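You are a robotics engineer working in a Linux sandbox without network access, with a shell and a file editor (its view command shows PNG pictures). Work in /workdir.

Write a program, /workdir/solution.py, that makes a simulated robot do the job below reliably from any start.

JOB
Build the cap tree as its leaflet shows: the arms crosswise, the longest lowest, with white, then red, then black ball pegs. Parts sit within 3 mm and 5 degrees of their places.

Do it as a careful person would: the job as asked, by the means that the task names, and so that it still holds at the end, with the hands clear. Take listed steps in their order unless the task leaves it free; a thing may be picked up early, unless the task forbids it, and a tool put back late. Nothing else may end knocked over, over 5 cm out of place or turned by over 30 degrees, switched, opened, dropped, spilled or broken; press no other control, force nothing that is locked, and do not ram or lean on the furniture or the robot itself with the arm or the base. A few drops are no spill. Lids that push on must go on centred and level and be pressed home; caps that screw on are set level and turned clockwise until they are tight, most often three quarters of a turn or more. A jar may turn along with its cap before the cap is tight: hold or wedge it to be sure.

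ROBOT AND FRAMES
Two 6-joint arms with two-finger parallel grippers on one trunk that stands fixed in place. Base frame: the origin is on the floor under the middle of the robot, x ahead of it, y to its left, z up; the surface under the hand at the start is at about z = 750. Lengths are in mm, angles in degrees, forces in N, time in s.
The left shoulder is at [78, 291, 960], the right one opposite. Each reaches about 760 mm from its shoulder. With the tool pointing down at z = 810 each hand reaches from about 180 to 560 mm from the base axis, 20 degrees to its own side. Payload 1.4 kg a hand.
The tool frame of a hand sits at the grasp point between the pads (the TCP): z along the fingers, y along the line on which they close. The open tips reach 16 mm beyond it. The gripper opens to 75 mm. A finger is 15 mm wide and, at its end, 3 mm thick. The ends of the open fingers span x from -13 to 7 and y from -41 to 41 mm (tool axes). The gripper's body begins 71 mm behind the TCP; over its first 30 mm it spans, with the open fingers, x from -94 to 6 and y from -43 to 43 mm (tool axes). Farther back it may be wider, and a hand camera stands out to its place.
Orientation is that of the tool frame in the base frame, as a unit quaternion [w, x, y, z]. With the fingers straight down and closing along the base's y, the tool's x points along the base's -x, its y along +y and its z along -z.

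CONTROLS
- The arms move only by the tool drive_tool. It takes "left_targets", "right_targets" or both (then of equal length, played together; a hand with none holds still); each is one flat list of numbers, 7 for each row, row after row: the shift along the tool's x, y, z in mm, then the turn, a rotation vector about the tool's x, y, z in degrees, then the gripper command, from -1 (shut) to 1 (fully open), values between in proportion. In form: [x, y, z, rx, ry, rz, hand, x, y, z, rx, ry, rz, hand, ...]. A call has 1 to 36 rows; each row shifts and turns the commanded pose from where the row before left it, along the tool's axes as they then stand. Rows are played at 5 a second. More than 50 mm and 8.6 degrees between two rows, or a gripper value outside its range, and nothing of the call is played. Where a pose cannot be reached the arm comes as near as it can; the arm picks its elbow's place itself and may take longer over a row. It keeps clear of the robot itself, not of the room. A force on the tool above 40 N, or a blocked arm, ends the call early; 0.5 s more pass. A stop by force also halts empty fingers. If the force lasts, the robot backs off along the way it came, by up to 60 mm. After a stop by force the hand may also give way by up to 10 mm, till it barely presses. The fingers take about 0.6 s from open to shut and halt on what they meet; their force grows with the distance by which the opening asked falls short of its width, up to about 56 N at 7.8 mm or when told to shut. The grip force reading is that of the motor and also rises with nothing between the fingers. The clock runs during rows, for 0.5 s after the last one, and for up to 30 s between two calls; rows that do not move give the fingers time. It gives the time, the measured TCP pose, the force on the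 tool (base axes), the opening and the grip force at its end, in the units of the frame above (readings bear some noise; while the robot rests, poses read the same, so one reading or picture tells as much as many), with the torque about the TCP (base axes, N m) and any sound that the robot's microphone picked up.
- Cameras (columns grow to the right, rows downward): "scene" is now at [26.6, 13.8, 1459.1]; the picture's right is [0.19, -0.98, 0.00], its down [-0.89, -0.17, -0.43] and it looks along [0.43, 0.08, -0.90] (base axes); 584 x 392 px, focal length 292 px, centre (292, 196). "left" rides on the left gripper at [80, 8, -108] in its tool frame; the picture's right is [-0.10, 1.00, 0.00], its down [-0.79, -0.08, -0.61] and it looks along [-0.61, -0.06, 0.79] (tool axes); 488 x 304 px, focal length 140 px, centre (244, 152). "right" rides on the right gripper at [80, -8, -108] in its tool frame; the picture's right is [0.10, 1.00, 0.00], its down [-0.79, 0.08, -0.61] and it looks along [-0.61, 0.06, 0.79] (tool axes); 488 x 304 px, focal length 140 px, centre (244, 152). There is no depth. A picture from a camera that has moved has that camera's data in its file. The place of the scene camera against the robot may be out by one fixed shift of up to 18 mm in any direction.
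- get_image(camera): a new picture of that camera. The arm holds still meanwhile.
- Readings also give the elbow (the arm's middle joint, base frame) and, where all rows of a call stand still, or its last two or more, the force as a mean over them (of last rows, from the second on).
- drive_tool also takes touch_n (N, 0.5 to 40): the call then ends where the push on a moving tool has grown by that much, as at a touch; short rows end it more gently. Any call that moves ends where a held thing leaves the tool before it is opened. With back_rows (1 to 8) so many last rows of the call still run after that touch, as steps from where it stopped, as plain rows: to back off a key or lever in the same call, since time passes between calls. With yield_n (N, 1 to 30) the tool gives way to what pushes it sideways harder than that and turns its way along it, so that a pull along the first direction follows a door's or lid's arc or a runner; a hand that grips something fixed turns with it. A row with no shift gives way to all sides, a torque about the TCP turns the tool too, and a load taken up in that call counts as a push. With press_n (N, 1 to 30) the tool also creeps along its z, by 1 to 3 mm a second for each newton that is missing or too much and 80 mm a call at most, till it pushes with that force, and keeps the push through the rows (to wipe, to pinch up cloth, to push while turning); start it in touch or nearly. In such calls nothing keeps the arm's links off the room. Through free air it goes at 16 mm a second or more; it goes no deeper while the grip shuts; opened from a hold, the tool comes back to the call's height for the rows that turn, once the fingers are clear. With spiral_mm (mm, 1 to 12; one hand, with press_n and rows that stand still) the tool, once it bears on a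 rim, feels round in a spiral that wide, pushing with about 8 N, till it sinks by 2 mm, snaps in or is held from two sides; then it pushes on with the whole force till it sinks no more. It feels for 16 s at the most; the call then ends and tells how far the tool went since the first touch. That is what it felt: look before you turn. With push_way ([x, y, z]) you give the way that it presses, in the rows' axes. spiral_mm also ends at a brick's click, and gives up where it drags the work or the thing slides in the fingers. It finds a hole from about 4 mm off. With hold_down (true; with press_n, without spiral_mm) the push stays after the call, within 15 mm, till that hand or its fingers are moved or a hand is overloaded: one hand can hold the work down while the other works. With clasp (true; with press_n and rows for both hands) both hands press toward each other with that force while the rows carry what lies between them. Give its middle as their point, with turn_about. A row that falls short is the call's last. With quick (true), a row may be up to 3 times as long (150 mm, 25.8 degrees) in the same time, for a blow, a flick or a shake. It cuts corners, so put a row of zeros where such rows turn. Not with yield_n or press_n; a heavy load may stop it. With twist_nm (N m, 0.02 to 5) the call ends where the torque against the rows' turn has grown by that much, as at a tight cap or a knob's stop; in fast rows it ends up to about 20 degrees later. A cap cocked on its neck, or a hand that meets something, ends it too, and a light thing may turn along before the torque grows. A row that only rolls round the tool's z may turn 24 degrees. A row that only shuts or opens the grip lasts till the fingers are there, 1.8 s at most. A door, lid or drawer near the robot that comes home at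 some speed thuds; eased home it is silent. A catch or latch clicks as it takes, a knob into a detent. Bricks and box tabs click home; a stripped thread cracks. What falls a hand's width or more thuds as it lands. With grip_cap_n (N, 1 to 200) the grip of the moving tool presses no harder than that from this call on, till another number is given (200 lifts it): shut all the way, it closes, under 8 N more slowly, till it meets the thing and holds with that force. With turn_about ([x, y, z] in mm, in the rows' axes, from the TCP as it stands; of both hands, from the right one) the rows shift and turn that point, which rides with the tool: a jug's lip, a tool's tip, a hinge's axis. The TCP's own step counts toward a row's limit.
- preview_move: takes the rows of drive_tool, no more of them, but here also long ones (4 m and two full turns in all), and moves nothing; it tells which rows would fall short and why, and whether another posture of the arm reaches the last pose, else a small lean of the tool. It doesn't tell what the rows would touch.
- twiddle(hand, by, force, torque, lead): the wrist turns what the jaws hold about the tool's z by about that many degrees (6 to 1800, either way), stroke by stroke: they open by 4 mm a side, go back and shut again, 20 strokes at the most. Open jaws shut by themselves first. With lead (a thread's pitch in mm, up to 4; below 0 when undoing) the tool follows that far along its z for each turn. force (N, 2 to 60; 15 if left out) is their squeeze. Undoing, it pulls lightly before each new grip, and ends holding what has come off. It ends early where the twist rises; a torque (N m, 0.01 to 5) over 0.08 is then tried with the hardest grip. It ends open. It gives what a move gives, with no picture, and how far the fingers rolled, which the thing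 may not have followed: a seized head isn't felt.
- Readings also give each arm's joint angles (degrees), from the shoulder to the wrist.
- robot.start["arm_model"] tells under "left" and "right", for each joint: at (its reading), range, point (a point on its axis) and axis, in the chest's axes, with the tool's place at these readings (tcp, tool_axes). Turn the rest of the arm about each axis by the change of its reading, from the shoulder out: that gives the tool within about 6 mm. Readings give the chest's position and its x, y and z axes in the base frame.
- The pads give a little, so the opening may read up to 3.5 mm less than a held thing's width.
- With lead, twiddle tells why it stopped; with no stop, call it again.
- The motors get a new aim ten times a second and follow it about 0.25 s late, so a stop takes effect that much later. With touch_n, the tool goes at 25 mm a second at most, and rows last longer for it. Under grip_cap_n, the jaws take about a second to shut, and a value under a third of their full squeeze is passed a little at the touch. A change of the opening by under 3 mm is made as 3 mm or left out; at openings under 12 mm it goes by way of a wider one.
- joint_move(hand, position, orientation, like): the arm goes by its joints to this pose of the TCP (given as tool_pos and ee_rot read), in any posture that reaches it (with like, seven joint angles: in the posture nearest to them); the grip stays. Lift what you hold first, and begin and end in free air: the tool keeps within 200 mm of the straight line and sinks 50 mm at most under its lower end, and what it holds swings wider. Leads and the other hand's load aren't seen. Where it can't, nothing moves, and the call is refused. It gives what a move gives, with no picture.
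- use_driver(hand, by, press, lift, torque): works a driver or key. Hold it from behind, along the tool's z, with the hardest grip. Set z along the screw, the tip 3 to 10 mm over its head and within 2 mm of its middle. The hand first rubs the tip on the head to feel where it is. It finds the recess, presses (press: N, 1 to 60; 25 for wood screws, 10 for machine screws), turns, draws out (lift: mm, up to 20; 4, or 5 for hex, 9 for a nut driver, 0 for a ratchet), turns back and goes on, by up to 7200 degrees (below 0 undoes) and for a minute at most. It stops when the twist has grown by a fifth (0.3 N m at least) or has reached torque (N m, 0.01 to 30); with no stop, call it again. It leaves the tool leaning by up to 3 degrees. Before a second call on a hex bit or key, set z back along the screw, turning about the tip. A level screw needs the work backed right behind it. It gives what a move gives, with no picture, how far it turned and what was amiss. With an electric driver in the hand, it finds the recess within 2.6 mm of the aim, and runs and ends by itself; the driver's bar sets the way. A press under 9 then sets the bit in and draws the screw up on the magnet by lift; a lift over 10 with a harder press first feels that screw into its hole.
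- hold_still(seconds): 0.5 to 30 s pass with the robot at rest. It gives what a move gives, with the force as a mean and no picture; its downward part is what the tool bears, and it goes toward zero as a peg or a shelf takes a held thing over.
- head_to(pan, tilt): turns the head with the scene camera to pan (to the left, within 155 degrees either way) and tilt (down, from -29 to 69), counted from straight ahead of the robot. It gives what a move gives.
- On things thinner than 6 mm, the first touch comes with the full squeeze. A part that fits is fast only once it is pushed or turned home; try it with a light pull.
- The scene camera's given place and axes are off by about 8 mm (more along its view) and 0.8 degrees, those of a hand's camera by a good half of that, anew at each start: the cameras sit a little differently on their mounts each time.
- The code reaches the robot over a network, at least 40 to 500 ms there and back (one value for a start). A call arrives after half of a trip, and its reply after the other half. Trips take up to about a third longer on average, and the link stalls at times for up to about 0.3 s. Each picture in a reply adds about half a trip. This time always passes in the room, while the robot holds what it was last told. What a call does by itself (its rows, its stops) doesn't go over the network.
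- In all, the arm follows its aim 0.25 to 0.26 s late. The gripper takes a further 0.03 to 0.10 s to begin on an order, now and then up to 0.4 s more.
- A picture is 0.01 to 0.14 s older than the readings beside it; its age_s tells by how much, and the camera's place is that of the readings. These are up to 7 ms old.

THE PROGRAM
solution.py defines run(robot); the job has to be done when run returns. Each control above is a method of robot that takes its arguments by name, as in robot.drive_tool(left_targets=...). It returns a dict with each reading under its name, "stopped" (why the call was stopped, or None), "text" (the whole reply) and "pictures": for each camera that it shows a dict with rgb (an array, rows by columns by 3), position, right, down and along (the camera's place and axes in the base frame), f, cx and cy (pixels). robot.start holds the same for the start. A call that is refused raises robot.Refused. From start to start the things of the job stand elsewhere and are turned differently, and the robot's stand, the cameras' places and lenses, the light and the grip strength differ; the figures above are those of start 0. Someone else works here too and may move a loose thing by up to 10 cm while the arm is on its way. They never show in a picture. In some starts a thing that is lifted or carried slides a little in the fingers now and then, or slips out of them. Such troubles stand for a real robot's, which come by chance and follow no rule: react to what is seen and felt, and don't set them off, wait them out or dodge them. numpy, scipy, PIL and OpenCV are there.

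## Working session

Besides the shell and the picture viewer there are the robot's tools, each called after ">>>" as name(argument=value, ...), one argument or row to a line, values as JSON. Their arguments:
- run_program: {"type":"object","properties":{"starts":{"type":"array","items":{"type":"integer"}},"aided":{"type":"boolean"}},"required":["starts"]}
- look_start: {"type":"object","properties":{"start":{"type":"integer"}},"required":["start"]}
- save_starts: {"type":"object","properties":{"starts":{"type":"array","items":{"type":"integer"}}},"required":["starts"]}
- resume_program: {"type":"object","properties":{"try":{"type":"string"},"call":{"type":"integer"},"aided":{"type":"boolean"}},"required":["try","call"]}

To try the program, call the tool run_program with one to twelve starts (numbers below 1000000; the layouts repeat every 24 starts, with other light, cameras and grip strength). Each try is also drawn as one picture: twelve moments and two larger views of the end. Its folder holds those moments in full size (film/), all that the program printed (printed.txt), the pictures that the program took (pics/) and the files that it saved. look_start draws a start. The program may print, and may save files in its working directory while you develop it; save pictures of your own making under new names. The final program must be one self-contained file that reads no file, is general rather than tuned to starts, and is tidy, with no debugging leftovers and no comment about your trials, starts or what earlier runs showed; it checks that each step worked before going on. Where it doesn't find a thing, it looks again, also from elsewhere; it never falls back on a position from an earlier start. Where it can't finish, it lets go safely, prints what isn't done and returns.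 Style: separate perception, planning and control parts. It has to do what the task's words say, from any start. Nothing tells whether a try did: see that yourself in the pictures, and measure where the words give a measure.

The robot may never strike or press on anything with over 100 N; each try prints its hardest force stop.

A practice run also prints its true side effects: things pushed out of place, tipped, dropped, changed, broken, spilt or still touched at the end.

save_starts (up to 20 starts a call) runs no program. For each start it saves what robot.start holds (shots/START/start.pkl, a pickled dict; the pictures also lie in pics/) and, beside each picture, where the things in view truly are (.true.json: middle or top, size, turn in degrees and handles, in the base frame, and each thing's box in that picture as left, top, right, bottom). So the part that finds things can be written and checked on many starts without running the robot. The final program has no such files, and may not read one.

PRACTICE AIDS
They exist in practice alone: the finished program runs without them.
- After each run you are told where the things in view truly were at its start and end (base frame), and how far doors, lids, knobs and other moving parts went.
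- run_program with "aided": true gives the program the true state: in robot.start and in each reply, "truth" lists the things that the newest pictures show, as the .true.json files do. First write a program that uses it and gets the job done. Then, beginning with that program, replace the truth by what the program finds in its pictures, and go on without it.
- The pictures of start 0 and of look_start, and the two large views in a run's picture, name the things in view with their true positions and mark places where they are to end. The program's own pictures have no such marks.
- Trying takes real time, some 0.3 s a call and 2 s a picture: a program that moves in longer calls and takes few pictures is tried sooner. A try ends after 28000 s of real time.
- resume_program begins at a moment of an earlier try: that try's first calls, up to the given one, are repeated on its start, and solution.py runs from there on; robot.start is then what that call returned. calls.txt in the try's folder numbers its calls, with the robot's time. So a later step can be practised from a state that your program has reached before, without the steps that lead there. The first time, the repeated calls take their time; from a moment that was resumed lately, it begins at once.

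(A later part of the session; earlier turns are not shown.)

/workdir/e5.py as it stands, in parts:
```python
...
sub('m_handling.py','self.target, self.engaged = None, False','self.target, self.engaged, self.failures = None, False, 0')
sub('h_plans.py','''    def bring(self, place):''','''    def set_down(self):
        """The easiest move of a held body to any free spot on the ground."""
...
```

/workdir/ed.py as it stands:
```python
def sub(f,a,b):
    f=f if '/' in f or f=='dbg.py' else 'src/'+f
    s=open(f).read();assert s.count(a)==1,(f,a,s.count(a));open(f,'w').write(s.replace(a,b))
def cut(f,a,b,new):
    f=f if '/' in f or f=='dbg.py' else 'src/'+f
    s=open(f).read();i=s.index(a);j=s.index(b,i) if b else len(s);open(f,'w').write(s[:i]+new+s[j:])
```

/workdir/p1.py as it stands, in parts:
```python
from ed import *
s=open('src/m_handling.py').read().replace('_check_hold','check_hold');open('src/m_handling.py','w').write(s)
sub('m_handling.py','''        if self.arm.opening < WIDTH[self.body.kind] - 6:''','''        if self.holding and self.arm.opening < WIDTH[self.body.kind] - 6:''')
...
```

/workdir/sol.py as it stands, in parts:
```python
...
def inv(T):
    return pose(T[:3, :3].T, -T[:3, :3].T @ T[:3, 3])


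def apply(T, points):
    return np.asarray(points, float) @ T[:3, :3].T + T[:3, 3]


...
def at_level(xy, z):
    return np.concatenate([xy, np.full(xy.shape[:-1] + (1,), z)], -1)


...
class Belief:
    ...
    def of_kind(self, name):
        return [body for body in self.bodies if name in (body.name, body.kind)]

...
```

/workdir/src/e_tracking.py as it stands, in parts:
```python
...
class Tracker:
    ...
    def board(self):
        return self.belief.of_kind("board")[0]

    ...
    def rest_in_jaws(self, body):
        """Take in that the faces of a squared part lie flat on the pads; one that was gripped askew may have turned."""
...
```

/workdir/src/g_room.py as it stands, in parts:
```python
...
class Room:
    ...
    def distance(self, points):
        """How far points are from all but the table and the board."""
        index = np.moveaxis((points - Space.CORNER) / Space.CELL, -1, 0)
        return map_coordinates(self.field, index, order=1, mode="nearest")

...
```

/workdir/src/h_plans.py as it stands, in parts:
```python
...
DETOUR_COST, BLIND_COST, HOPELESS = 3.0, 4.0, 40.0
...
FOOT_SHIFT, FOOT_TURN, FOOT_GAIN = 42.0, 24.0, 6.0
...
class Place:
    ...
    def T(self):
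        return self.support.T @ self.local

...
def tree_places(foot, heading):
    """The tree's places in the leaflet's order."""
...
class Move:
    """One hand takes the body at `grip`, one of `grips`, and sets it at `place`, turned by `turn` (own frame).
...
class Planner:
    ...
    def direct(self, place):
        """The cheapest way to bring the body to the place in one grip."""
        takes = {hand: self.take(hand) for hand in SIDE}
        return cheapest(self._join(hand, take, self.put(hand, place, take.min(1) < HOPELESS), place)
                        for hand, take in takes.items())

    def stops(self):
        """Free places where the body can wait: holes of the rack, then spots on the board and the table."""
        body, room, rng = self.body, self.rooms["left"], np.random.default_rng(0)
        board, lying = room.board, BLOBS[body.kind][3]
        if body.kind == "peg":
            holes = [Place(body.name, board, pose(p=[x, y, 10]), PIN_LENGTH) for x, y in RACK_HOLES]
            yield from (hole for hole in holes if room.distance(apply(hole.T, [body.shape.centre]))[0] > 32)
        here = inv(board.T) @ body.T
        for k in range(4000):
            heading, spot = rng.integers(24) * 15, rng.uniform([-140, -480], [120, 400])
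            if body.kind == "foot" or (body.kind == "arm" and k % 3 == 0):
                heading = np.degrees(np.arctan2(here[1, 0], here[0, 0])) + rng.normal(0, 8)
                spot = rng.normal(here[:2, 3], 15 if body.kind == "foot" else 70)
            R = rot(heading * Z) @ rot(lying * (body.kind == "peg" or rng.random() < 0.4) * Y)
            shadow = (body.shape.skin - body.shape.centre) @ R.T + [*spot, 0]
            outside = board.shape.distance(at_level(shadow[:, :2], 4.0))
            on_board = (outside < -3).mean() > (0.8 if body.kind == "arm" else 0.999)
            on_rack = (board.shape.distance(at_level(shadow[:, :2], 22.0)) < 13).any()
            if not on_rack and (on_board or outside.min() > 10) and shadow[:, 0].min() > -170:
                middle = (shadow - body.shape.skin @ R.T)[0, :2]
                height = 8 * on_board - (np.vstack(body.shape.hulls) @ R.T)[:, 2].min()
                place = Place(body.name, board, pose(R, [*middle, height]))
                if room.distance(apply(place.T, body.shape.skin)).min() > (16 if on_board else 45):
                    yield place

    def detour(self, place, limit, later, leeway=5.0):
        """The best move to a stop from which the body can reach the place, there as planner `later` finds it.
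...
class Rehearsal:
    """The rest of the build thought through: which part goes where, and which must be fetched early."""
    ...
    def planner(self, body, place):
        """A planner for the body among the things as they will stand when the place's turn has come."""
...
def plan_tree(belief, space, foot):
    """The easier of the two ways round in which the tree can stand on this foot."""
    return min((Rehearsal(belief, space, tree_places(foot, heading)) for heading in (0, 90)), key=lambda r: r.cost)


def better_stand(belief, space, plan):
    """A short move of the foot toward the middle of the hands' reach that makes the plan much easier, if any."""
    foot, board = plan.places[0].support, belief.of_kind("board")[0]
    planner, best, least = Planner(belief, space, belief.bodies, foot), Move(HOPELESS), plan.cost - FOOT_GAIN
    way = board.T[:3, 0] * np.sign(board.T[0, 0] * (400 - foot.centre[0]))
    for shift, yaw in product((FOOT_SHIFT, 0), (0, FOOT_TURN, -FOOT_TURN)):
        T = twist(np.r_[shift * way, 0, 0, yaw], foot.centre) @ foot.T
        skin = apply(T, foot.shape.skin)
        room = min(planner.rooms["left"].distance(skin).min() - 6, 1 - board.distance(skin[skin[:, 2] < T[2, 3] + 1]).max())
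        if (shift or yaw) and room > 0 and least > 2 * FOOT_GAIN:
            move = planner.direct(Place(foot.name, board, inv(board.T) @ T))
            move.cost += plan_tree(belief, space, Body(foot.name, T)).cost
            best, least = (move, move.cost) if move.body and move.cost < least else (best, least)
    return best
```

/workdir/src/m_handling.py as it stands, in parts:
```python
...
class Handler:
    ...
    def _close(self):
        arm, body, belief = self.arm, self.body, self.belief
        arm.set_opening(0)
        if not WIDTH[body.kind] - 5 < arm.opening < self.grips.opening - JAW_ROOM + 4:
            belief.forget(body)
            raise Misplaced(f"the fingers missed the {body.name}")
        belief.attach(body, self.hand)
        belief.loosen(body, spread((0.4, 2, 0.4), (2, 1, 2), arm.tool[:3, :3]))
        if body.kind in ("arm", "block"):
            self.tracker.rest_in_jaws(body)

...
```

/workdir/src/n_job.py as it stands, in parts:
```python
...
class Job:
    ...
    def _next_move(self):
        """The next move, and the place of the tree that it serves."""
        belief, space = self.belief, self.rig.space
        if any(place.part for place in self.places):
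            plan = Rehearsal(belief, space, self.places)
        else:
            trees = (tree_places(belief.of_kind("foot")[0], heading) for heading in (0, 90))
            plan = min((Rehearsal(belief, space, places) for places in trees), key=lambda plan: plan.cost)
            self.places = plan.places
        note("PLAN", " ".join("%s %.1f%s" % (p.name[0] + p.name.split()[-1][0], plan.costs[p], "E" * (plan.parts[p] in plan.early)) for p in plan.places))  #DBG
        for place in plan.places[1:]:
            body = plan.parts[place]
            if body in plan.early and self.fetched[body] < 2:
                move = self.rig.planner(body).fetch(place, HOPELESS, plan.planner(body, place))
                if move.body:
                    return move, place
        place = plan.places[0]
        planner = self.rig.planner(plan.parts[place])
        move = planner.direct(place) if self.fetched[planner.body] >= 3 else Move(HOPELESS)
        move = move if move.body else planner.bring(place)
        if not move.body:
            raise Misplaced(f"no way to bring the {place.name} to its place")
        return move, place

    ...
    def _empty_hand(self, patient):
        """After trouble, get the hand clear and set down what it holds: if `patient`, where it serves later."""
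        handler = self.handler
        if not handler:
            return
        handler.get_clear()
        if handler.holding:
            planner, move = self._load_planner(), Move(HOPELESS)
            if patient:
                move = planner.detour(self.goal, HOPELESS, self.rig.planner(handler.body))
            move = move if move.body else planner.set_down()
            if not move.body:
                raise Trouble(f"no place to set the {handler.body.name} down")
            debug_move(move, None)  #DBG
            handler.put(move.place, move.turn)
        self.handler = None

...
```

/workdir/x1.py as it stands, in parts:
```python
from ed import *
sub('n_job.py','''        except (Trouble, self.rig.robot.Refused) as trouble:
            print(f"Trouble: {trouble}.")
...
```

```bash
cd /workdir && cat src/d_belief.py src/j_arms.py && cat dbg.py t38.py
```

```text
# =============================================================================
# Perception: what is believed about the robot and the things
# =============================================================================

ARM_ERRORS = {"base": spread(7, 1.2), "joints": np.diag([1.0, 2, 2, 2, 2, 2]) ** 2, "flange": spread(2, 0.5),
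              "drift": spread(1.5, 0.25), "mount": spread(4, 0.6)}
ORIGIN = np.zeros(3)


def tool_reading(reply, hand):
    w, x, y, z = reply[f"{hand}_ee_rot"]
    return pose(Rotation.from_quat([x, y, z, w]).as_matrix(), reply[f"{hand}_tool_pos"])


def to_base(T, centre, pivot):
    """Matrix that restates a twist about `centre` of frame T as one about the pivot in base axes."""
    return carry_over(pivot - apply(T, centre)) @ np.kron(np.eye(2), T[:3, :3])


class Belief:
    """A Kalman filter over the poses of the things and the errors of the arms and cameras.

    Each source of error has six terms. `sway` says how they move a frame: a hand, a camera
    ("camera", name) or a body.
    """

    def __init__(self, start):
        self.P, self.slots, self.error, self.bodies = np.zeros((0, 0)), {}, {}, []
        self.joints, self.opening, self.mount = {}, {}, {}
        for hand in SIDE:
            for name, covariance in ARM_ERRORS.items():
                self._open((hand, name), covariance)
            self.mount[hand] = inv(tool_reading(start, hand)) @ camera_pose(start["pictures"][hand])
        self._open(("scene", "mount"), spread(13, 1.0))
        self.mount["scene"] = camera_pose(start["pictures"]["scene"])
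        self.read(start)

    def _open(self, key, covariance):
        n = len(self.P)
        self.slots[key], self.error[key] = slice(n, n + 6), np.zeros(6)
        self.P = np.pad(self.P, (0, 6))
        self.P[n:, n:] = covariance

    def add(self, body, covariance, seen_by=None):
        """Take in a body; the covariance is about its centre, in base axes, as against `seen_by`."""
        self._open(body, np.zeros((6, 6)))
        self.bodies.append(body)
        if seen_by:
            self._restate(body, self.sway(seen_by, body.centre))
        self.loosen(body, covariance)

    def forget(self, body):
        self.bodies.remove(body)
        gone = self.slots.pop(body)
        self.P = np.delete(np.delete(self.P, gone, 0), gone, 1)
        self.slots = {key: slice(6 * k, 6 * k + 6) for k, key in enumerate(self.slots)}

    def loosen(self, body, covariance):
        """Allow for the body having moved by a twist about its centre (base axes)."""
        A = np.kron(np.eye(2), body.T[:3, :3].T)
        self.P[self.slots[body], self.slots[body]] += A @ covariance @ A.T

    def _restate(self, body, sway):
        F = np.eye(len(self.P))
        F[self.slots[body]] = np.kron(np.eye(2), body.T[:3, :3].T) @ sway
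        self.P = F @ self.P @ F.T

    def attach(self, body, parent):
        """Let the body ride with another parent from now on."""
        self._restate(body, self.sway(body, body.centre) - self.sway(parent, body.centre))
        body.parent, body.local = parent, inv(self.frame(parent)) @ body.T

    def displace(self, body, T, covariance):
        """Take in that the body has moved, to about T."""
        body.local = inv(self.frame(body.parent)) @ T
        self._refresh()
        self.loosen(body, covariance)

    def family(self, body):
        """The body and all that it bears."""
        return [body] + [member for rider in self.riders(body) for member in self.family(rider)]

    def of_kind(self, name):
        return [body for body in self.bodies if name in (body.name, body.kind)]

    def riders(self, parent):
        return [body for body in self.bodies if body.parent == parent]

    # ---- the arms

    def read(self, reply):
        for hand in SIDE:
            self.opening[hand] = reply[f"{hand}_finger_gap"]
            self.moved(hand, tool_reading(reply, hand))

    def moved(self, hand, reading):
        q, drift = inverse(hand, reading), self.slots[hand, "drift"]
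        keep = np.exp(-norm(q - self.joints.get(hand, q)) / 30)
        self.P[drift] *= keep
        self.P[:, drift] *= keep
        self.P[drift, drift] += (1 - keep ** 2) * ARM_ERRORS["drift"]
        self.error[hand, "drift"] *= keep
        self.joints[hand] = q
        self._refresh()

    def _ends(self, hand):
        return (twist(self.error[hand, "base"], SHOULDER[hand]),
                twist(self.error[hand, "flange"] + self.error[hand, "drift"], ORIGIN))

    def arm(self, hand, q):
        """Like `forward`, but where the arm truly is at these joint readings."""
        base, flange = self._ends(hand)
        T, places, axes = forward(hand, q + self.error[hand, "joints"])
        return base @ T @ flange, apply(base, places), axes @ base[:3, :3].T

    def joints_for(self, hand, T):
        """The joint readings at which the tool truly is at T."""
        base, flange = self._ends(hand)
        return inverse(hand, inv(base) @ T @ inv(flange)) - self.error[hand, "joints"]

    # ---- frames

    def frame(self, frame):
        if frame is None:
            return np.eye(4)
        if isinstance(frame, Body):
            return self.frame(frame.parent) @ frame.local
        if frame in SIDE:
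            return self.arm(frame, self.joints[frame])[0]
        name = frame[1]
        return self.frame(name if name in SIDE else None) @ self.mount[name] @ twist(self.error[name, "mount"], ORIGIN)

    def sway(self, frame, pivot):
        """The frame's twist about the pivot for each error term."""
        H = np.zeros((6, len(self.P)))
        if isinstance(frame, Body):
            H = self.sway(frame.parent, pivot)
            H[:, self.slots[frame]] = to_base(frame.T, frame.shape.centre, pivot)
        elif frame in SIDE:
            T, places, axes = self.arm(frame, self.joints[frame])
            H[:, self.slots[frame, "base"]] = carry_over(pivot - SHOULDER[frame])
            H[:, self.slots[frame, "joints"]] = np.c_[np.radians(np.cross(axes, pivot - places)), axes].T
            H[:, self.slots[frame, "flange"]] = H[:, self.slots[frame, "drift"]] = to_base(T, ORIGIN, pivot)
        elif frame is not None:
            name = frame[1]
            H = self.sway(name if name in SIDE else None, pivot)
            H[:, self.slots[name, "mount"]] = to_base(self.frame(frame), ORIGIN, pivot)
        return H

    def between(self, frame, other, pivot):
        """Sway and covariance of one frame against another."""
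        H = self.sway(frame, pivot) - self.sway(other, pivot)
        return H, H @ self.P @ H.T

    def _refresh(self):
        for body in self.bodies:
            body.T = self.frame(body)

    # ---- learning

    def learn(self, H, information, pull, floor):
        """Take in a measured twist H x, given in information form, with a floor under its noise."""
        soften = np.linalg.inv(np.eye(len(H)) + information @ floor)
        information, pull = soften @ information, soften @ pull
        gain = self.P @ H.T @ np.linalg.inv(np.eye(len(H)) + information @ H @ self.P @ H.T)
        change = gain @ pull
        self.P = self.P - gain @ information @ H @ self.P
        self.P = (self.P + self.P.T) / 2
        for key, slot in self.slots.items():
            if isinstance(key, Body):
                key.local = key.local @ twist(change[slot], key.shape.centre)
            else:
                self.error[key] += change[slot]
        self._refresh()

    def settle(self, H, values, deviations):
        """Take in that H x has these values, each within its deviation."""
        weights = np.diag(np.asarray(deviations, float) ** -2)
        self.learn(H, weights, weights @ values, 0 * weights)


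# =============================================================================
# Control: the arms
# =============================================================================

# Only where the arm has met something do its soft joints trail by more than this (mm, degrees) with this force (N).
BUMP_LAG, BUMP_FORCE = np.array([9.0, 3.0]), 7.0
# Friction alone strains a free arm less than this; more means that a stop has shifted the robot's command.
FREE_STRAIN = 0.4


class Trouble(Exception):
    """A step did not go as planned."""


class Misplaced(Trouble):
    """A thing is not where it was believed to be."""


class Shifted(Trouble):
    """A thing has been found a little way from where the plan had it."""


class Arm:
    """Moves one hand. Poses given to it are where the tool is truly to be."""

    def __init__(self, robot, belief, hand):
        self.robot, self.belief, self.hand = robot, belief, hand
        self.aim, self.grip, self.force = tool_reading(robot.start, hand), 1.0, np.zeros(3)

    @property
    def tool(self):
        return self.belief.frame(self.hand)

    @property
    def reading(self):
        return forward(self.hand, self.belief.joints[self.hand])[0]

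    @property
    def opening(self):
        return self.belief.opening[self.hand]

    @property
    def upthrust(self):
        return self.force[2]

    @property
    def strain(self):
        """How far the tool trails its command, which counts less where no force shows. Above 1 it has met something."""
        lag = gap_between(self.reading, self.aim, self.reading[:3, 3])
        return (norm(lag.reshape(2, 3), axis=1) / BUMP_LAG).max() * (1 if norm(self.force) > BUMP_FORCE else 0.55)

    def play(self, aims, **options):
        """Send the commanded pose through the aims, a row each. Returns whether it was stopped."""
        for first in range(0, len(aims), 36):
            rows = []
            for aim in aims[first:first + 36]:
                step, self.aim = inv(self.aim) @ aim, aim
                rows += [*step[:3, 3], *rotvec(step[:3, :3]), self.grip]
            reply = self.robot.drive_tool(**{f"{self.hand}_targets": [float(x) for x in rows]}, **options)
            self.belief.read(reply)
            self.force = np.array(reply[f"{self.hand}_ft_force"])
            stopped = reply["stopped"] or any("out of reach" in key for key in reply)
            self.reply = reply  #DBG
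            note("play", self.hand, len(rows) // 7, options, "lag", gap_between(self.reading, self.aim, self.reading[:3, 3]), "F", np.array(reply[self.hand + "_ft_force"]), "gap", self.opening, stopped)  #DBG
            self.aim = self.reading if stopped else self.aim
            self._check_hold()
            if stopped:
                return True
        return False

    def _check_hold(self):
        for body in self.belief.riders(self.hand):
            if self.opening < WIDTH[body.kind] - 6:
                self.belief.forget(body)
                raise Misplaced(f"the {body.name} slipped out of the fingers")

    def follow(self, path, pace):
        """Go along a path of joint angles, at most `pace` mm a row. After a bump, go back some way."""
        if self.strain > FREE_STRAIN:
            self.aim = self.reading
        if self._trace(path, pace) or self.strain > 1:
            reached = norm((path - self.belief.joints[self.hand]) * JOINT_REACH, axis=1).argmin()
            self._trace(np.vstack([inverse(self.hand, self.aim), path[reached::-1][:6]]), 20.0)
            self.aim = self.reading
            raise Trouble(f"the {self.hand} arm met something on its way")

    def _trace(self, path, pace):
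        tools = forward(self.hand, path)[0]
        steps = [max(norm(b[:3, 3] - a[:3, 3]) / pace, norm(rotvec(a[:3, :3].T @ b[:3, :3])) / (pace / 5.5))
                 for a, b in zip(tools, tools[1:])]
        along = np.r_[0, np.cumsum(steps)]
        t = np.linspace(0, 1, int(1.25 * along[-1]) + 3)[1:]
        marks = along[-1] * (t - 0.25 * np.sin(2 * np.pi * t) / (2 * np.pi))
        q = np.stack([np.interp(marks, along, path[:, k]) for k in range(6)], -1)
        return self.play(forward(self.hand, q)[0])

    def _shift_aim(self, step, pace):
        n = int(max(norm(step[:3]) / pace, norm(step[3:]) / (pace / 4))) + 1
        return self.play([twist(step * k / n, self.aim[:3, 3]) @ self.aim for k in range(1, n + 1)])

    def push(self, T, pace):
        """Go straight to a pose nearby, by the difference to where the tool is now; it may touch something."""
        q = self.belief.joints_for(self.hand, T)
        if joint_margin(q) < 0.5:
            raise Trouble(f"the {self.hand} hand does not reach that far")
        return self._shift_aim(gap_between(self.reading, forward(self.hand, q)[0], self.reading[:3, 3]), pace)

    def slide(self, T, pace=10.0):
        """Like `push`, through free room. After a bump, go back."""
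        before, strain = self.reading, self.strain
        if self.push(T, pace) or self.strain > max(1, strain + 0.25):
            self._shift_aim(gap_between(self.aim, before, self.aim[:3, 3]), pace)
            self.aim = self.reading
            raise Trouble(f"the {self.hand} hand met something")

    def settle(self, T, within=0.5, tries=3):
        """Go to a pose nearby and correct for the joints' friction."""
        for _ in range(tries):
            self.slide(T)
            off = gap_between(self.tool, T, T[:3, 3])
            if max(norm(off[:3]), norm(off[3:])) < within or self.strain > 0.7:
                break

    def wiggle(self, radius):
        """Send the command once round a small level circle, and back to its middle."""
        self.play([shifted(self.aim, rot(turn * Z) @ X * radius) for turn in range(0, 361, 45)] + [self.aim])

    def ease_off(self):
        """Take back the command that presses the tool down."""
        self._shift_aim(np.r_[0, 0, max(self.reading[2, 3] - self.aim[2, 3] - 1, 0), 0, 0, 0], 10.0)

    def set_opening(self, opening):
        self.grip = float(np.clip(2 * opening / FULL_OPENING - 1, -1, 1))
        self.play([self.aim] * 3)


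import pickle as _pk
def draw(view,things,scale=2,crop=None,colour=(0,255,0)):
    im=cv2.resize(np.clip(130*view.light[...,::-1]**(1/GAMMA)*1.25,0,255).astype('uint8'),None,fx=scale,fy=scale,interpolation=cv2.INTER_CUBIC)
    if len(things):
        a,b=view.outline(things)
        for p,q in zip(view.project(a*.75+b*.25)[0],view.project(a*.25+b*.75)[0]):
            if abs(p-q).max()<40: cv2.line(im,tuple((((p+.5)*scale-.5)*16).astype(int)),tuple((((q+.5)*scale-.5)*16).astype(int)),colour,1,cv2.LINE_AA,4)
    if crop is not None: im=im[int(crop[1]*scale):int(crop[3]*scale),int(crop[0]*scale):int(crop[2]*scale)]
    return im
KIND={'tree foot':'foot','trunk block':'block','ball peg':'white peg','tree top':'top','cap tree board':'board','long arm':'long arm','medium arm':'medium arm','short arm':'short arm'}
def true_bodies(things,tilted=False):
    out=[]
    for t in things:
        if t['name'] in KIND and 'size' in t and (tilted or not t['tilt']):
            k=KIND[t['name']];c=np.array(t['centre']);c[2]=t['foot_top_z'][0]
            b=Body(k,pose(rot((t['yaw']+(90 if k=='board' else 0))*Z),c));b.truth=t;out.append(b)
    return out
np.set_printoptions(precision=1,suppress=True,linewidth=250)
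_LOG=[]
def note(*a):
    s=' '.join(('%.2f'%x if isinstance(x,float) else str(x)) for x in a)
    with open('log.txt','a') as f: f.write(s+'\n')
class NoClutter:
    def distance(self,p): return np.full(len(p),1e3)
def truth_of(r):
    t=r.get('truth') or []
    return t if isinstance(t,list) else t['things']
def why(P,hand,q):
    room=P.rooms[hand];T,places,axes=room.belief.arm(hand,q);centres,radii=link_spheres(places,axes);g=place_points(T,room.points);out=[]
    for nm,X_,r in(('grip',g,room.radii),('link',centres[:,:7],radii[:7]+4)):
        d=room.gaps(X_,r)
        if d.min()<9:
            i=np.unravel_index(d.argmin(),d.shape);p=X_[i];b=min(P.others,key=lambda b:b.distance(p));e=b.distance(p)-r[i[1]]
            out.append('%s@%d %s gap %.0f (%s %.0f, z %.0f)'%(nm,i[0],np.int32(room.points[i[1]]) if nm=='grip' else i[1],d.min(),b.name,e,p[2]))
    return 'm%.0f trunk %s '%(joint_margin(q).min(),np.int32(room._off_the_trunk(q).min(1)))+'; '.join(out)
def explain(P,T,rise=LIFT,own=0):
    for hand in SIDE:
        c=P.access(hand,T,rise,slice(None))+own;j,k=np.unravel_index(c.argmin(),c.shape)
        if not np.isfinite(c.min()): print('   ',hand,'no reach');continue
        at=T@P.turns[k]@P.grips.poses[j];G=P.grips.poses[j];q=P.belief.joints_for(hand,np.array([at,shifted(at,P.grips.retreat(at,T)),shifted(at,rise*Z)]))
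        print('   ',hand,'%.1f tilt %d'%(c.min(),np.degrees(np.arctan2(G[0,2],-G[2,2]))),'z',np.round(at[:3,2]*100),why(P,hand,q))
import time as _time
_N=[0];_T0=_time.time();_TRUE={}
def _ab(b): return b.name[0]+b.kind[0]
def _mid(b): return apply(b.T,[0,0,b.shape.height/2])
def _yaw(T): return np.degrees(np.arctan2(T[1,0],T[0,0]))
def _true(b,L,within=30):
    T=[t for t in L if 'size' in t and KIND.get(t['name'],' x').split()[-1]==b.kind and (b.kind!='arm' or t['name']==b.name)]
    t=min(T,key=lambda t:norm(_mid(b)-t['centre']),default=None)
    return t if t and norm(_mid(b)-t['centre'])<within else None
def _err(b,L):
    t=_true(b,L,45)
    if not t: return None
    return np.r_[_mid(b)-t['centre'],((_yaw(b.T)-t['yaw']+45)%90-45)*(b.kind!='peg'),angle(b.axis,Z)-t['tilt']]
def debug_trace(e):
    import traceback
    if not isinstance(e,Trouble): note('TROUBLE CRASH',traceback.format_exc());print(traceback.format_exc())
def debug_view(rig,view):
    _N[0]+=1
    cv2.imwrite('o%03d_%s.jpg'%(_N[0],view.camera),draw(view,[b.solid for b in rig.belief.bodies],2),[1,85])
    note('look',_N[0],view.camera,'t%d'%(_time.time()-_T0),'reg %.2f'%view.registration.quality,' '.join('%s:%d/%d%s'%(_ab(b),100*f.quality,100*f.colour,'!'*int(f.strayed)+'?'*(not f.found)) for b,f in view.fits.items() if f.size>5))
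    for t in rig.truth:
        if 'size' in t: _TRUE[t['name'],tuple(np.round(np.array(t['centre'])/10))]=t
def debug_body(rig,tag,b):
    e=_err(b,rig.truth or [])
    if e is None and tag[:4]=='take': e=_err(b,list(_TRUE.values()))
    e0=_err(rig.tracker.board,list(_TRUE.values()))
    note('  ',tag,b.name,b.centre,'tilt %d'%angle(b.axis,Z),'err',e if e is None or e0 is None else e-np.r_[e0[:2],0,0,0])
def debug_seat(rig,place,b,reply=None,tag='watch'):
    L=truth_of(reply) if reply else rig.truth;e,f=_err(b,L),_err(place.base,L);r=None
    if e is not None and f is not None:
        r=e-f;r[:3]-=np.radians(f[3])*np.cross(Z,_mid(b)-_mid(place.base))
    note('  ',tag,b.name,'off',place.offset(b,place.seat),'bt %.1f'%angle(place.base.axis,Z),'true',(_true(place.base,L,45) or {}).get('tilt'),'relerr',r)
def debug_move(m,goal):
    G=m.grip;at=m.body.T@G;to=m.place.T@(np.eye(4) if m.turn is None else m.turn)@G
    note('MOVE',m.body.name,m.body.centre,m.hand,'cost %.1f'%m.cost,'SHOVE'*(m.turn is None)+'direct' if m.place is goal else 'SHOVE '*(m.turn is None)+ 'stop %s t%d'%(m.place.T[:3,3],angle(m.place.T[:3,2],Z)),'griptilt %d'%angle(G[:3,2],-Z),'op %d'%m.grips.opening,'z',np.round(at[:3,2]*100),np.round(to[:3,2]*100))
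def debug_state(job,tag=None):
    if not hasattr(job.scout,'clutter'): return
    B=job.belief;ix=lambda k:B.bodies.index(k) if isinstance(k,Body) else k
    _pk.dump(dict(P=B.P,slots={ix(k):v for k,v in B.slots.items()},error={k:v for k,v in B.error.items() if not isinstance(k,Body)},joints=B.joints,opening=B.opening,mount=B.mount,
        bodies=[(b.name,b.T,b.local,ix(b.parent)) for b in B.bodies],field=np.float16(job.scout.clutter.field),boxes=job.scout.clutter.boxes,places=[(p.local,ix(p.part) if p.part in B.bodies else None) for p in job.places]),open('state%s.pkl'%(tag or 's%d'%job.scout.surveys),'wb'))
def trim(C):
    solid=C.field<0
    for T in C.boxes: solid[CLEAR_BOX.distance(at_level(apply(inv(T),C.cells[:,:,0])[...,:2],100.))<30,13:]=False
    C.field=8*np.where(solid,.5-distance_transform_edt(solid),distance_transform_edt(~solid)-.5)
def load_state(f):
    d=_pk.load(open(f,'rb'));B=Belief.__new__(Belief);B.bodies=[Body(n,T) for n,T,_,_ in d['bodies']];ob=lambda k:B.bodies[k] if isinstance(k,int) else k
    for b,(_,_,l,p) in zip(B.bodies,d['bodies']): b.local,b.parent=l,ob(p)
    B.P,B.error,B.joints,B.opening,B.mount=d['P'],d['error'],d['joints'],d['opening'],d['mount'];B.slots={ob(k):v for k,v in d['slots'].items()}
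    C=Clutter();C.field=np.float64(d['field']);C.boxes=d['boxes'];trim(C);S=Space();S.set_clutter(C);places=[]
    if d['places']:
        places=tree_places(B.of_kind('foot')[0],_yaw(d['places'][0][0]))
        for p,(_,k) in zip(places,d['places']): p.part=ob(k)
    return B,C,S,places
def debug_end(job):
    job.rig.look('scene')
    for p in job.places:
        if p.part: note('END',p.name,p.offset(p.part,p.T),p.offset(p.part,p.seat))
    if job.rig.truth:
        L=list({(t['name'],tuple(t['centre'])):t for c in('scene','left','right') for t in truth_of(job.rig.robot.get_image(camera=c)) if 'size' in t}.values())
        ts=[(p,_true(p.part,L)) for p in job.places if p.part];f=_true(job.belief.of_kind('foot')[0],L);out=[]
        for k in range(0,len(ts)-3,4):
            a,b=ts[k+2][1],ts[k+3][1]
            if a and b and f: d=np.array(a['centre'])-b['centre'];out.append('%.1f/%.1f'%((np.degrees(np.arctan2(d[1],d[0]))-f['yaw']+45)%90-45,ts[k][0].offset(ts[k][0].part,ts[k][0].T)[5]))
        note('TRUE yaw',*out,'tilt',max([t['tilt'] for _,t in ts if t]+[0]),'unmatched',sum(not t for _,t in ts),'foot %.1f'%_err(job.belief.of_kind('foot')[0],L)[3] if f else '')
    print('pics',_N[0],'t',int(_time.time()-_T0))
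"""t38.py RUN_start: plan costs with the foot moved"""
from sol import *
import sys,time
for a in sys.argv[1:]:
    B,C,S,_=load_state('runs/%s/states1.pkl'%a.replace(':','_start'))
    foot=B.of_kind('foot')[0];T0=foot.T.copy();print(a,T0[:2,3],'yaw %.0f'%np.degrees(np.arctan2(T0[1,0],T0[0,0])))
    for dx,dy,dz in ((0,0,0),(-45,0,0),(0,0,25),(0,0,-25),(-45,0,25),(-45,0,-25)):
        B.displace(foot,twist(np.array([dx,dy,0,0,0,dz],float),T0[:3,3])@T0,np.zeros((6,6)))
        for h in (0,90):
            t=time.time();R=Rehearsal(B,S,tree_places(foot,h))
            print('  ',dx,dy,dz,'h',h,'sum %.1f'%R.cost,' '.join('%.0f%s'%(R.costs[p],'E'*(R.parts[p] in R.early)) for p in R.places),'(%.0fs)'%(time.time()-t),flush=True)
```

```bash
cd /workdir && cat > e1.py <<'EOF'
from ed import *
sub('n_job.py','''            trees = (tree_places(belief.of_kind("foot")[0], heading) for heading in (0, 90))
            plan = min((Rehearsal(belief, space, places) for places in trees), key=lambda plan: plan.cost)
            self.places = plan.places
''','''            plan = plan_tree(belief, space, belief.of_kind("foot")[0])
            move = Move(HOPELESS) if self.places else better_stand(belief, space, plan)
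            self.places = plan.places
            if move.body:
                return move, move.place
''')
sub('n_job.py','''            if patient:
                move = planner.detour(self.goal, HOPELESS, self.rig.planner(handler.body))
''','''            if handler.body.kind == "foot":
                move = planner.direct(self.goal)
            elif patient:
                move = planner.detour(self.goal, HOPELESS, self.rig.planner(handler.body))
''')
sub('n_job.py','"""The next move, and the place of the tree that it serves."""','"""The next move, and the place that it serves."""')
sub('m_handling.py','''        if body.kind in ("arm", "block"):
            self.tracker.rest_in_jaws(body)''','''        if body.kind in ("foot", "arm", "block"):
            self.tracker.rest_in_jaws(body)''')
sub('h_plans.py','''            if body.kind == "foot" or (body.kind == "arm" and k % 3 == 0):''','''            if body.kind == "foot" or (body.kind == "arm" and k % 3 == 0):''')
sub('h_plans.py','''        skin = apply(T, foot.shape.skin)
        room = min(planner.rooms["left"].distance(skin).min() - 6, 1 - board.distance(skin[skin[:, 2] < T[2, 3] + 1]).max())
        if (shift or yaw) and room > 0 and least > 2 * FOOT_GAIN:
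''','''        skin = apply(T, foot.shape.skin)
        shadow = apply(inv(board.T), skin)[:, :2]
        on_board = board.shape.distance(at_level(shadow, 4.0)).max() < 0
        room = min(planner.rooms["left"].distance(skin).min(), board.shape.distance(at_level(shadow, 22.0)).min())
        if (shift or yaw) and on_board and room > 6 and least > 2 * FOOT_GAIN:
''')
EOF
python3 e1.py && cat src/e_tracking.py && sed -n 1,110p src/g_room.py
```

```text
# =============================================================================
# Perception: following the known things from picture to picture
# =============================================================================

BOARD_POINTS = np.array(list(product(range(-165, 170, 15), range(-300, 305, 15), [8.5])), float)
# A part that has slid home is nearer to its seat than this, and one that has stuck is farther (mm, degrees).
SEATED = np.array([4.5, 8.0])


def sight_noise(view, body):
    """What a fit can't be trusted on: a fraction of a pixel, and the range told from a small outline."""
    sight = body.centre - view.eye
    distance, radius = norm(sight), body.shape.radius
    pixel = distance / view.f
    range_noise = 0.25 * pixel * max(1.0, distance / radius)
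    noise = spread(0.15 * pixel, np.degrees(0.25 * pixel / radius))
    noise[:3, :3] += np.outer(sight, sight) * (range_noise / distance) ** 2
    return noise


def colour_match(view, body, blockers):
    """The share of the body's visible surface that has its colour, and the size of that in pixels."""
    shape = body.shape
    points, normals = apply(body.T, shape.skin + 0.5 * shape.normals), shape.normals @ body.T[:3, :3].T
    sight = view.eye - points
    facing = (normals * sight).sum(1) / norm(sight, axis=1)
    points = points[(facing > 0.4) & view.sees(points, list(blockers) + [body.solid])]
    if not len(points):
        return 0.0, 0.0
    uv, depth = view.project(points)
    return view.sample(uv, view.shares[body.colour]).mean(), ((6 * view.f / depth) ** 2).sum()


class Tracker:
    """Brings pictures into the belief."""

    def __init__(self, belief):
        self.belief, self.board_tone = belief, {}
        self.finger_fits = dict.fromkeys(SIDE, 0)

    @property
    def board(self):
        return self.belief.of_kind("board")[0]

    def frame(self, camera, picture):
        """The view of a new picture, with the robot masked out."""
        belief, view = self.belief, View(camera, picture)
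        if camera in SIDE:
            belief.moved(camera, view.T @ inv(belief.mount[camera]))
            self._fit_fingers(view)
        else:
            belief.mount[camera] = view.T
        self._mask_robot(view)
        return view

    def absorb(self, view):
        """Learn from a view. Its `fits` then tell how each body in sight matched."""
        self._register(view)
        self._sort_colours(view)
        order = sorted(self.belief.bodies, key=lambda b: -b.shape.radius)
        view.fits = {body: self.measure(view, body) for body in order if body.parent not in SIDE}
        view.anchor = inv(self.board.T) @ view.T
        return view

    def renew(self, views):
        """Bring earlier views in line with where the board is now believed to be."""
        for view in views:
            view.T = self.board.T @ view.anchor
        return views

    def rest_on_ground(self, body):
        """Take in that a body which stands about upright on the table or the board does so exactly."""
        base, board = body.T[:3, 3], self.board
        ground, level, deviations = None, TABLE_Z, (0.3, 0.03, 0.03)
        if body is not board:
            sole = body.shape.skin[body.shape.skin[:, 2] < 0.5]
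            outside = board.distance(at_level(apply(body.T, sole)[:, :2], board.T[2, 3] + 4))
            on_board, off_board = (outside < 0).mean() > 0.6, outside.min() > 2
            in_rack = min(norm((apply(board.T, [*hole, 0]) - base)[:2]) for hole in RACK_HOLES) < 9
            ground, deviations = board, (0.3, 0.2, 0.2)
            level = board.T[2, 3] + 8 * on_board + 2 * (in_rack and body.kind == "peg")
            if not (on_board or off_board) or abs(base[2] - level) > 6 or angle(body.axis, Z) > 12:
                return
            if body.kind == "peg":
                deviations = (0.3, 0.5, 0.5)
        H = self.belief.between(body, ground, base)[0][2:5]
        self.belief.settle(H, np.r_[level - base[2], rotvec(turn_onto(body.axis, Z))[:2]], deviations)

    def adopt(self, place):
        """If a loose part sits home at a place of the tree, make it that place's part. Returns whether one does."""
        place.part = None
        if place.base in self.belief.bodies:
            for body in self.belief.of_kind(place.name):
                if body.parent is None and (norm(place.offset(body, place.seat).reshape(2, 3), axis=1) < SEATED).all():
                    place.part = body
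                    self.belief.attach(body, place.base)
                    self.rest_in_seat(place)
                    return True
        return False

    def rest_in_seat(self, place):
        """Take in that a seated part has no more play against its base than the fit leaves."""
        part, seat = place.part, place.seat
        H = self.belief.between(part, place.base, seat[:3, 3])[0][:5]
        play = np.array([0.5, 0.5, 0.3, 0.4, 0.4]) * (2 if part.kind == "peg" else 1)
        self.belief.settle(H, -place.offset(part, seat)[:5], play)

    def rest_in_jaws(self, body):
        """Take in that the faces of a squared part lie flat on the pads; one that was gripped askew may have turned."""
        belief, tool = self.belief, self.belief.frame(body.parent)[:3, :3]
        faces = np.vstack([body.T[:3, :3].T, -body.T[:3, :3].T])
        askew = rotvec(turn_onto(faces[(faces @ tool[:, 1]).argmax()], tool[:, 1]))
        belief.loosen(body, spread(norm(askew) / 10, norm(askew) / 2.5))
        note("   askew", body.name, askew @ tool)  #DBG
        if norm(askew) < 7:
            H = belief.between(body, body.parent, body.centre)[0][3:]
            belief.settle(tool.T[::2] @ H, tool.T[::2] @ askew, (1.0, 1.0))

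    def _aim(self, view):
        view.T = self.belief.frame(("camera", view.camera))

    def _mask_robot(self, view):
        self._aim(view)
        view.mask_shape(CHEST, CHEST_MARGIN, [body for body in self.belief.bodies if body.kind != "board"])
        for hand in SIDE:
            T, places, axes = self.belief.arm(hand, self.belief.joints[hand])
            opening = self.belief.opening[hand]
            if hand == view.camera:
                for hull in gripper_hulls(opening):
                    view.paint(view.free, apply(T, hull), 0)
            else:
                spheres = gripper_spheres(opening)
                view.mask_spheres(apply(T, spheres[:, :3]), spheres[:, 3] + 6)
                view.mask_spheres(*link_spheres(places, axes))

    def _fit_fingers(self, view):
        """Find how the camera sits on its gripper, from the first pictures of the empty fingers."""
        belief, hand = self.belief, view.camera
        if self.finger_fits[hand] >= 5 or belief.riders(hand) or belief.opening[hand] < 30:
            return
        self._aim(view)
        T = belief.frame(hand)
        H, S = belief.between(hand, ("camera", hand), T[:3, 3])
        ends = finger_edges(belief.opening[hand])
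        fit = Fit([view], lambda _, motion: [apply(motion @ T, p) for p in ends], T[:3, 3], S + spread(1, 0.2))
        if fit.quality > 0.6:
            self.finger_fits[hand] += 1
            belief.learn(H, fit.information, fit.pull, spread((1, 1, 2.5), 1, T[:3, :3]))

    def _register(self, view):
        """Place the camera against all the things at rest, taken as one."""
        belief = self.belief
        self._aim(view)
        H, S = belief.between(self.board, ("camera", view.camera), view.eye)
        resting = [body.solid for body in belief.bodies if body.parent not in SIDE]
        carried = [body.solid for body in belief.bodies if body.parent in SIDE]
        fit = fit_things([view], resting, view.eye, 1.5 * S + spread(1, 0.2), carried)
        view.registration = fit  #DBG
        if fit.size > 20 and fit.quality > 0.3:
            belief.learn(H, fit.information, fit.pull, spread(2, 0.4))
        self._aim(view)

    def _sort_colours(self, view):
        points = apply(self.board.T, BOARD_POINTS)
        steep = view.eye[2] - points[:, 2] > 0.6 * norm(view.eye - points, axis=1)
        points = points[steep & view.sees(points, [body.solid for body in self.belief.bodies])]
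        if len(points) > 150 or (len(points) and view.camera not in self.board_tone):
            self.board_tone[view.camera] = np.median(view.sample(view.project(points)[0], view.tones), 0)
        view.sort_colours(self.board_tone.get(view.camera, self.board_tone["scene"]), self.board)

    def match(self, view, body, slack=0.0):
        """Fit one body where it is expected, give or take `slack`."""
        belief = self.belief
        self._aim(view)
        H, S = belief.between(body, ("camera", view.camera), body.centre)
        others = [other.solid for other in belief.bodies if other is not body]
        fit = fit_things([view], [body.solid], body.centre, 2 * S + spread(0.7, 0.3) + slack, others)
        fit.sway, fit.strayed = H, fit.misfit(S + 3 * sight_noise(view, body)) > 4.5
        fit.colour, fit.pixels = colour_match(view, Body(body.name, fit.motion @ body.T), others)
        plain = fit.colour > 0.2 or body.kind == "board" or (fit.size > 9 and fit.quality > 0.7)
        fit.found = fit.size > 5 and fit.quality > 0.4 and plain
        return fit

    def measure(self, view, body, fit=None):
        """Learn from a good match of one body. One that is far off is put down to the body having moved."""
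        fit = fit or self.match(view, body)
        if fit.found:
            if fit.strayed and body.kind != "board":
                self.belief.loosen(body, np.outer(fit.twist, fit.twist) + np.diag(fit.twist ** 2) / 4)
            self.belief.learn(fit.sway, fit.information, fit.pull, sight_noise(view, body))
            self._aim(view)
        return fit

    def recapture(self, view, body, slack, tries=24, shift=(0, 0, 0)):
        """Look for a body, with all that it bears, that may have moved by as much as `slack`, or just by `shift`.

        The belief changes only where another pose matches clearly better. Returns whether it did.
        """
        belief, pivot = self.belief, body.centre
        family = belief.family(body)
        others = [other.solid for other in belief.bodies if other not in family]
        near = 2 * belief.between(body, ("camera", view.camera), pivot)[1] + spread(0.7, 0.3)
        self._aim(view)

        def attempt(motion, prior):
            fit = fit_things([view], [(b.shape, motion @ b.T) for b in family], apply(motion, pivot), prior, others)
            return fit.score, fit.quality, fit.motion @ motion

        here = attempt(np.eye(4), near)
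        guesses = np.random.default_rng(0).multivariate_normal(np.zeros(6), slack, tries)
        guesses[0] = *shift, 0, 0, 0
        score, quality, motion = max((attempt(twist(d, pivot), near + slack / 8) for d in guesses), key=lambda a: a[0])
        colour = colour_match(view, Body(body.name, motion @ body.T), others)[0]
        moved = score > here[0] + 4 + 0.15 * abs(here[0]) and quality > max(0.5, here[1] + 0.08) and colour > 0.3
        note("   recapture", body.name, "here %.1f %.2f" % here[:2], "best %.1f %.2f c%.2f" % (score, quality, colour), gap_between(body.T, motion @ body.T, pivot), moved)  #DBG
        if moved:
            finer = [attempt(twist(d / 3, apply(motion, pivot)) @ motion, near) for d in guesses[1:13]]
            motion = max([(score, quality, motion)] + finer, key=lambda a: a[0])[2]
            belief.displace(body, motion @ body.T, slack / 30)
            self.measure(view, body)
        return moved

# =============================================================================
# Planning: free room and paths through it
# =============================================================================

JOINT_REACH = np.array([8.0, 8, 7, 4, 3.5, 3])
FAR = 60.0
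PARKED = {hand: inverse(hand, pose(tool_axes(-20 * side, 20), [250, 440 * side, 1000])) for hand, side in SIDE.items()}


def other(hand):
    return "right" if hand == "left" else "left"


class Space:
    """Distances to the nearest obstacle, on a grid over the table."""

    CELL, CORNER = 7.0, np.array([-20.0, -700, TABLE_Z])

    def __init__(self):
        self.cells = np.moveaxis(np.indices((124, 201, 66), np.float32), 0, -1) * self.CELL + np.float32(self.CORNER)
        self.fixed = np.full(self.cells.shape[:3], 200, np.float32)
        self.patches, self.shunned = {}, []

    def aversion(self, hand, T):
        """A cost for tool poses (..., 4, 4) near those at which this hand has had trouble."""
        cost = np.zeros(T.shape[:-2])
        for S in (S for name, S in self.shunned if name == hand):
            apart = norm(T[..., :3, 3] - S[:3, 3], axis=-1) / 70, norm(T[..., :3, :3] - S[:3, :3], axis=(-2, -1)) / 0.7
            cost += 3 * np.exp(-apart[0] ** 2 - apart[1] ** 2)
        return cost

    def set_clutter(self, clutter):
        """Clutter is mapped generously, so some way into it still counts as a near miss."""
        distance = clutter.distance(self.cells) + 3
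        self.fixed = np.float32(np.maximum(distance, distance / 3 + 4))
        for T in clutter.boxes:
            near = norm(self.cells - T[:3, 3], axis=-1) < CLEAR_BOX.radius + 150
            self.fixed[near] = np.minimum(self.fixed[near], CLEAR_BOX.distance(apply(inv(T), self.cells[near])))

    def field(self, bodies):
        field = self.fixed.copy()
        if len(self.patches) > 60:
            self.patches.clear()
        for body in bodies:
            key = body.name, body.T.round(1).tobytes()
            if key not in self.patches:
                corners = (apply(body.T, np.vstack(body.shape.hulls)) - self.CORNER) / self.CELL
                ends = np.maximum(np.int32([corners.min(0), corners.max(0)]) + [[-12], [14]], 0)
                region = tuple(map(slice, *ends))
                self.patches[key] = region, np.float32(body.distance(self.cells[region]) - 1)
            region, distance = self.patches[key]
            field[region] = np.minimum(field[region], distance)
        return field


class Room:
    """The room as one hand finds it: among these bodies, with an opening and perhaps a load.

    The other arm is taken to be at the joint angles `beside`, or else parked.
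    """

    def __init__(self, belief, space, bodies, hand, opening, load=None, beside=None):
        self.belief, self.hand, self.load = belief, hand, load
        self.board = next(body for body in bodies if body.kind == "board")
        self.field = space.field([body for body in bodies if body is not self.board])
        spheres = gripper_spheres(opening)
        self.points, self.radii = spheres[:, :3], spheres[:, 3] + np.clip(-spheres[:, 2] / 14, 0, 6)
        self.guard = spheres[:, 3] + np.where(spheres[:, 2] > -70, 20, 9)
        beside = PARKED[other(hand)] if beside is None else beside
        self.neighbour, self.bulk = self._bulk(*belief.arm(other(hand), beside))

    @staticmethod
    def _bulk(T, places, axes):
        """A few large spheres that hold a whole arm."""
        centres, radii = link_spheres(places, axes)
        hand = np.array([[-44, 0, -110], [-25, 0, -35], [70, 0, -118]]) @ np.swapaxes(T[..., :3, :3], -1, -2)
        return np.concatenate([centres, hand + T[..., None, :3, 3]], -2), np.r_[radii, 70, 62, 40] + 4

    def distance(self, points):
        """How far points are from all but the table and the board."""
        index = np.moveaxis((points - Space.CORNER) / Space.CELL, -1, 0)
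        return map_coordinates(self.field, index, order=1, mode="nearest")

    def gaps(self, points, radii):
        """Room around spheres. The flat ground may come closer, and overlaps count several times."""
        solid, ground = self.distance(points) - radii, points[..., 2] - TABLE_Z - radii
        low = ground < 50
        ground[low] = np.minimum(ground[low], self.board.distance(points[low]) - np.broadcast_to(radii, low.shape)[low])
        return np.minimum(np.minimum(solid, 3 * solid), np.minimum(ground + 6, 4 * ground))

    def _off_the_trunk(self, q):
        """Room to the zone that the robot keeps free round its trunk, which goes by the joints' readings."""
        T, places, axes = forward(self.hand, q)
        centres, radii = link_spheres(places, axes)
        skin = apply(self.load[1], self.load[0].skin[::6]) if self.load else np.zeros((0, 3))
        points = np.concatenate([place_points(T, np.vstack([self.points, skin])), centres[:, :7]], 1)
        distance, near = np.full(points.shape[:2], 200.0), points[..., 0] < 230
        distance[near] = TRUNK.distance(points[near])
        return 3 * (distance - np.r_[self.guard, np.full(len(skin), 15), radii[:7] + 4])

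    def clearance(self, q):
        """The least room (mm) around arm, gripper and load, for each row of joint angles."""
        T, places, axes = self.belief.arm(self.hand, q)
        centres, radii = link_spheres(places, axes)
        bulk, sizes = self._bulk(T, places, axes)
        parts = [self.gaps(place_points(T, self.points), self.radii), self.gaps(centres[:, :7], radii[:7] + 4),
                 (norm(bulk[:, :, None] - self.neighbour, axis=-1) - self.bulk).min(2) - sizes, self._off_the_trunk(q)]
        if self.load:
            shape, held = self.load
```

```bash
cd /workdir && grep -n "foot\|board" src/a_geometry.py src/b_robot.py src/c_vision.py src/f_search.py src/l_scout.py; ls -d runs/02[0-3]_* | tr '\n' ' '
```

```text
src/a_geometry.py:263:    board=Shape([box(350, 620, 0, 8), box(196, 125, 8, 23, -53, -202.5)],
src/a_geometry.py:265:    foot=Shape([cylinder(84, 0, 25.3), box(TIMBER, TIMBER, 25.7, 90), box(TENON, TENON, 90, 122)]),
src/a_geometry.py:281:        self.colour = {"board": "board", "arm": "walnut", "peg": name.split()[0]}.get(self.kind, "timber")
src/c_vision.py:7:# Colours against the board's, in logarithms of brightness, red over green and blue over green:
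src/c_vision.py:10:    "board": (1.0, (0.02, 0, 0), (0.2, -0.003, 0.017, 0.006, -0.01, 0.023)),
src/c_vision.py:53:    def sort_colours(self, board_tone, board):
src/c_vision.py:62:        on_board = cv2.GaussianBlur(np.float32(self.depth_map([board]) > 0), (0, 0), 2)
src/c_vision.py:63:        odds = {"board": np.minimum(2 * on_board, 1) + 0.002, "table": np.minimum(2 - 2 * on_board, 1) + 0.002}
src/c_vision.py:64:        tones = cv2.GaussianBlur(self.tones, (0, 0), 0.6) - np.float32(board_tone)
src/c_vision.py:66:        shaded = shares["black"] * (tones[..., ::2] > SHADE).all(2) * (1 - on_board)
src/c_vision.py:67:        self.bare = shares["table"] + shaded + shares["board"] + 0.2 * on_board > 0.5
src/c_vision.py:69:        sure = {"board": shares["board"], "table": shares["table"] + shaded}
src/f_search.py:9:BLOBS = {"foot": (75, (33,), (8, 8, 0), 0), "arm": (17, (15,), (110, 0, 0), 0),
src/f_search.py:21:def find_board(view):
src/f_search.py:22:    """The board's pose: the warm-coloured rectangle on the table, its rack told by the edges."""
src/f_search.py:30:        outside = SHAPES["board"].distance(around @ rot(yaw * Z))
src/f_search.py:37:        fit = fit_things([view], [(SHAPES["board"], T)], T[:3, 3], spread((8, 8, 10), (1, 1, 2)))
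src/f_search.py:57:        parts = [body for body in known if body.kind != "board"]
src/f_search.py:160:        for turn in (0, 22, 45, 67) if body.kind in ("foot", "block", "top") else (0,):
src/f_search.py:172:    return b.kind != "board" and (b.distance(apply(a.T, a.shape.skin - 6 * a.shape.normals)) < 0).mean() > 0.08
src/f_search.py:233:        board = next(body for body in bodies if body.kind == "board")
src/f_search.py:236:            known = view.depth_map([body for body in bodies if body is not board], 5)
src/f_search.py:245:        solid[..., 0] &= self.cells[:, :, 0, 0] > apply(board.T, board.shape.hulls[0])[:, 0].min()
src/l_scout.py:6:# Points of the board's frame that each hand looks at on its tour.
src/l_scout.py:34:        for body in self._find([name for name in self.missing() if name == "foot" or name in ARM_LENGTH]):
src/l_scout.py:39:            for point in apply(self.tracker.board.T, points) + at_level(self.rng.uniform(-1, 1, (2, 2)) * scatter, 0):
src/l_scout.py:61:            T = find_board(view)
src/l_scout.py:63:                self.belief.add(Body("board", T), spread(6, 1), ("camera", "scene"))
src/l_scout.py:64:                self.tracker.rest_on_ground(self.tracker.board)
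src/l_scout.py:66:        raise Trouble("the board was not found")
src/l_scout.py:72:        self.belief.add(body, rest_spread(body), self.tracker.board)
src/l_scout.py:90:                if body.kind == "foot" and self.belief.riders(body):
src/l_scout.py:97:    def _find_tree(self, foot):
src/l_scout.py:98:        """Find the foot again, with all that it bears."""
src/l_scout.py:99:        family = self.belief.family(foot)
src/l_scout.py:102:        for guess, yaw in product(rank_parts(views, others, [foot.name])[:2], range(-90, 90, 6)):
src/l_scout.py:103:            motion = twist(np.r_[guess.centre - foot.centre, 0, 0, yaw], foot.centre)
src/l_scout.py:106:            fits.append((fit.score, fit.quality, fit.motion @ motion @ foot.T))
src/l_scout.py:110:        self.belief.displace(foot, T, spread((3, 3, 0.5), (0.2, 0.2, 2)))
runs/020_start14 runs/020_start16 runs/020_start18 runs/020_start2 runs/020_start20 runs/020_start21 runs/020_start22 runs/020_start23 runs/020_start29 runs/020_start6 runs/021_start10 runs/021_start14 runs/021_start15 runs/021_start16 runs/021_start17 runs/021_start18 runs/021_start2 runs/021_start22 runs/021_start23 runs/021_start29 runs/022_start48 runs/022_start49 runs/022_start51 runs/022_start52 runs/022_start55 runs/022_start56 runs/022_start57 runs/022_start59 runs/022_start60 runs/022_start67 runs/023_start25 runs/023_start33 runs/023_start50 runs/023_start53 runs/023_start54 runs/023_start58 runs/023_start60 runs/023_start62 runs/023_start65 runs/023_start70 
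```

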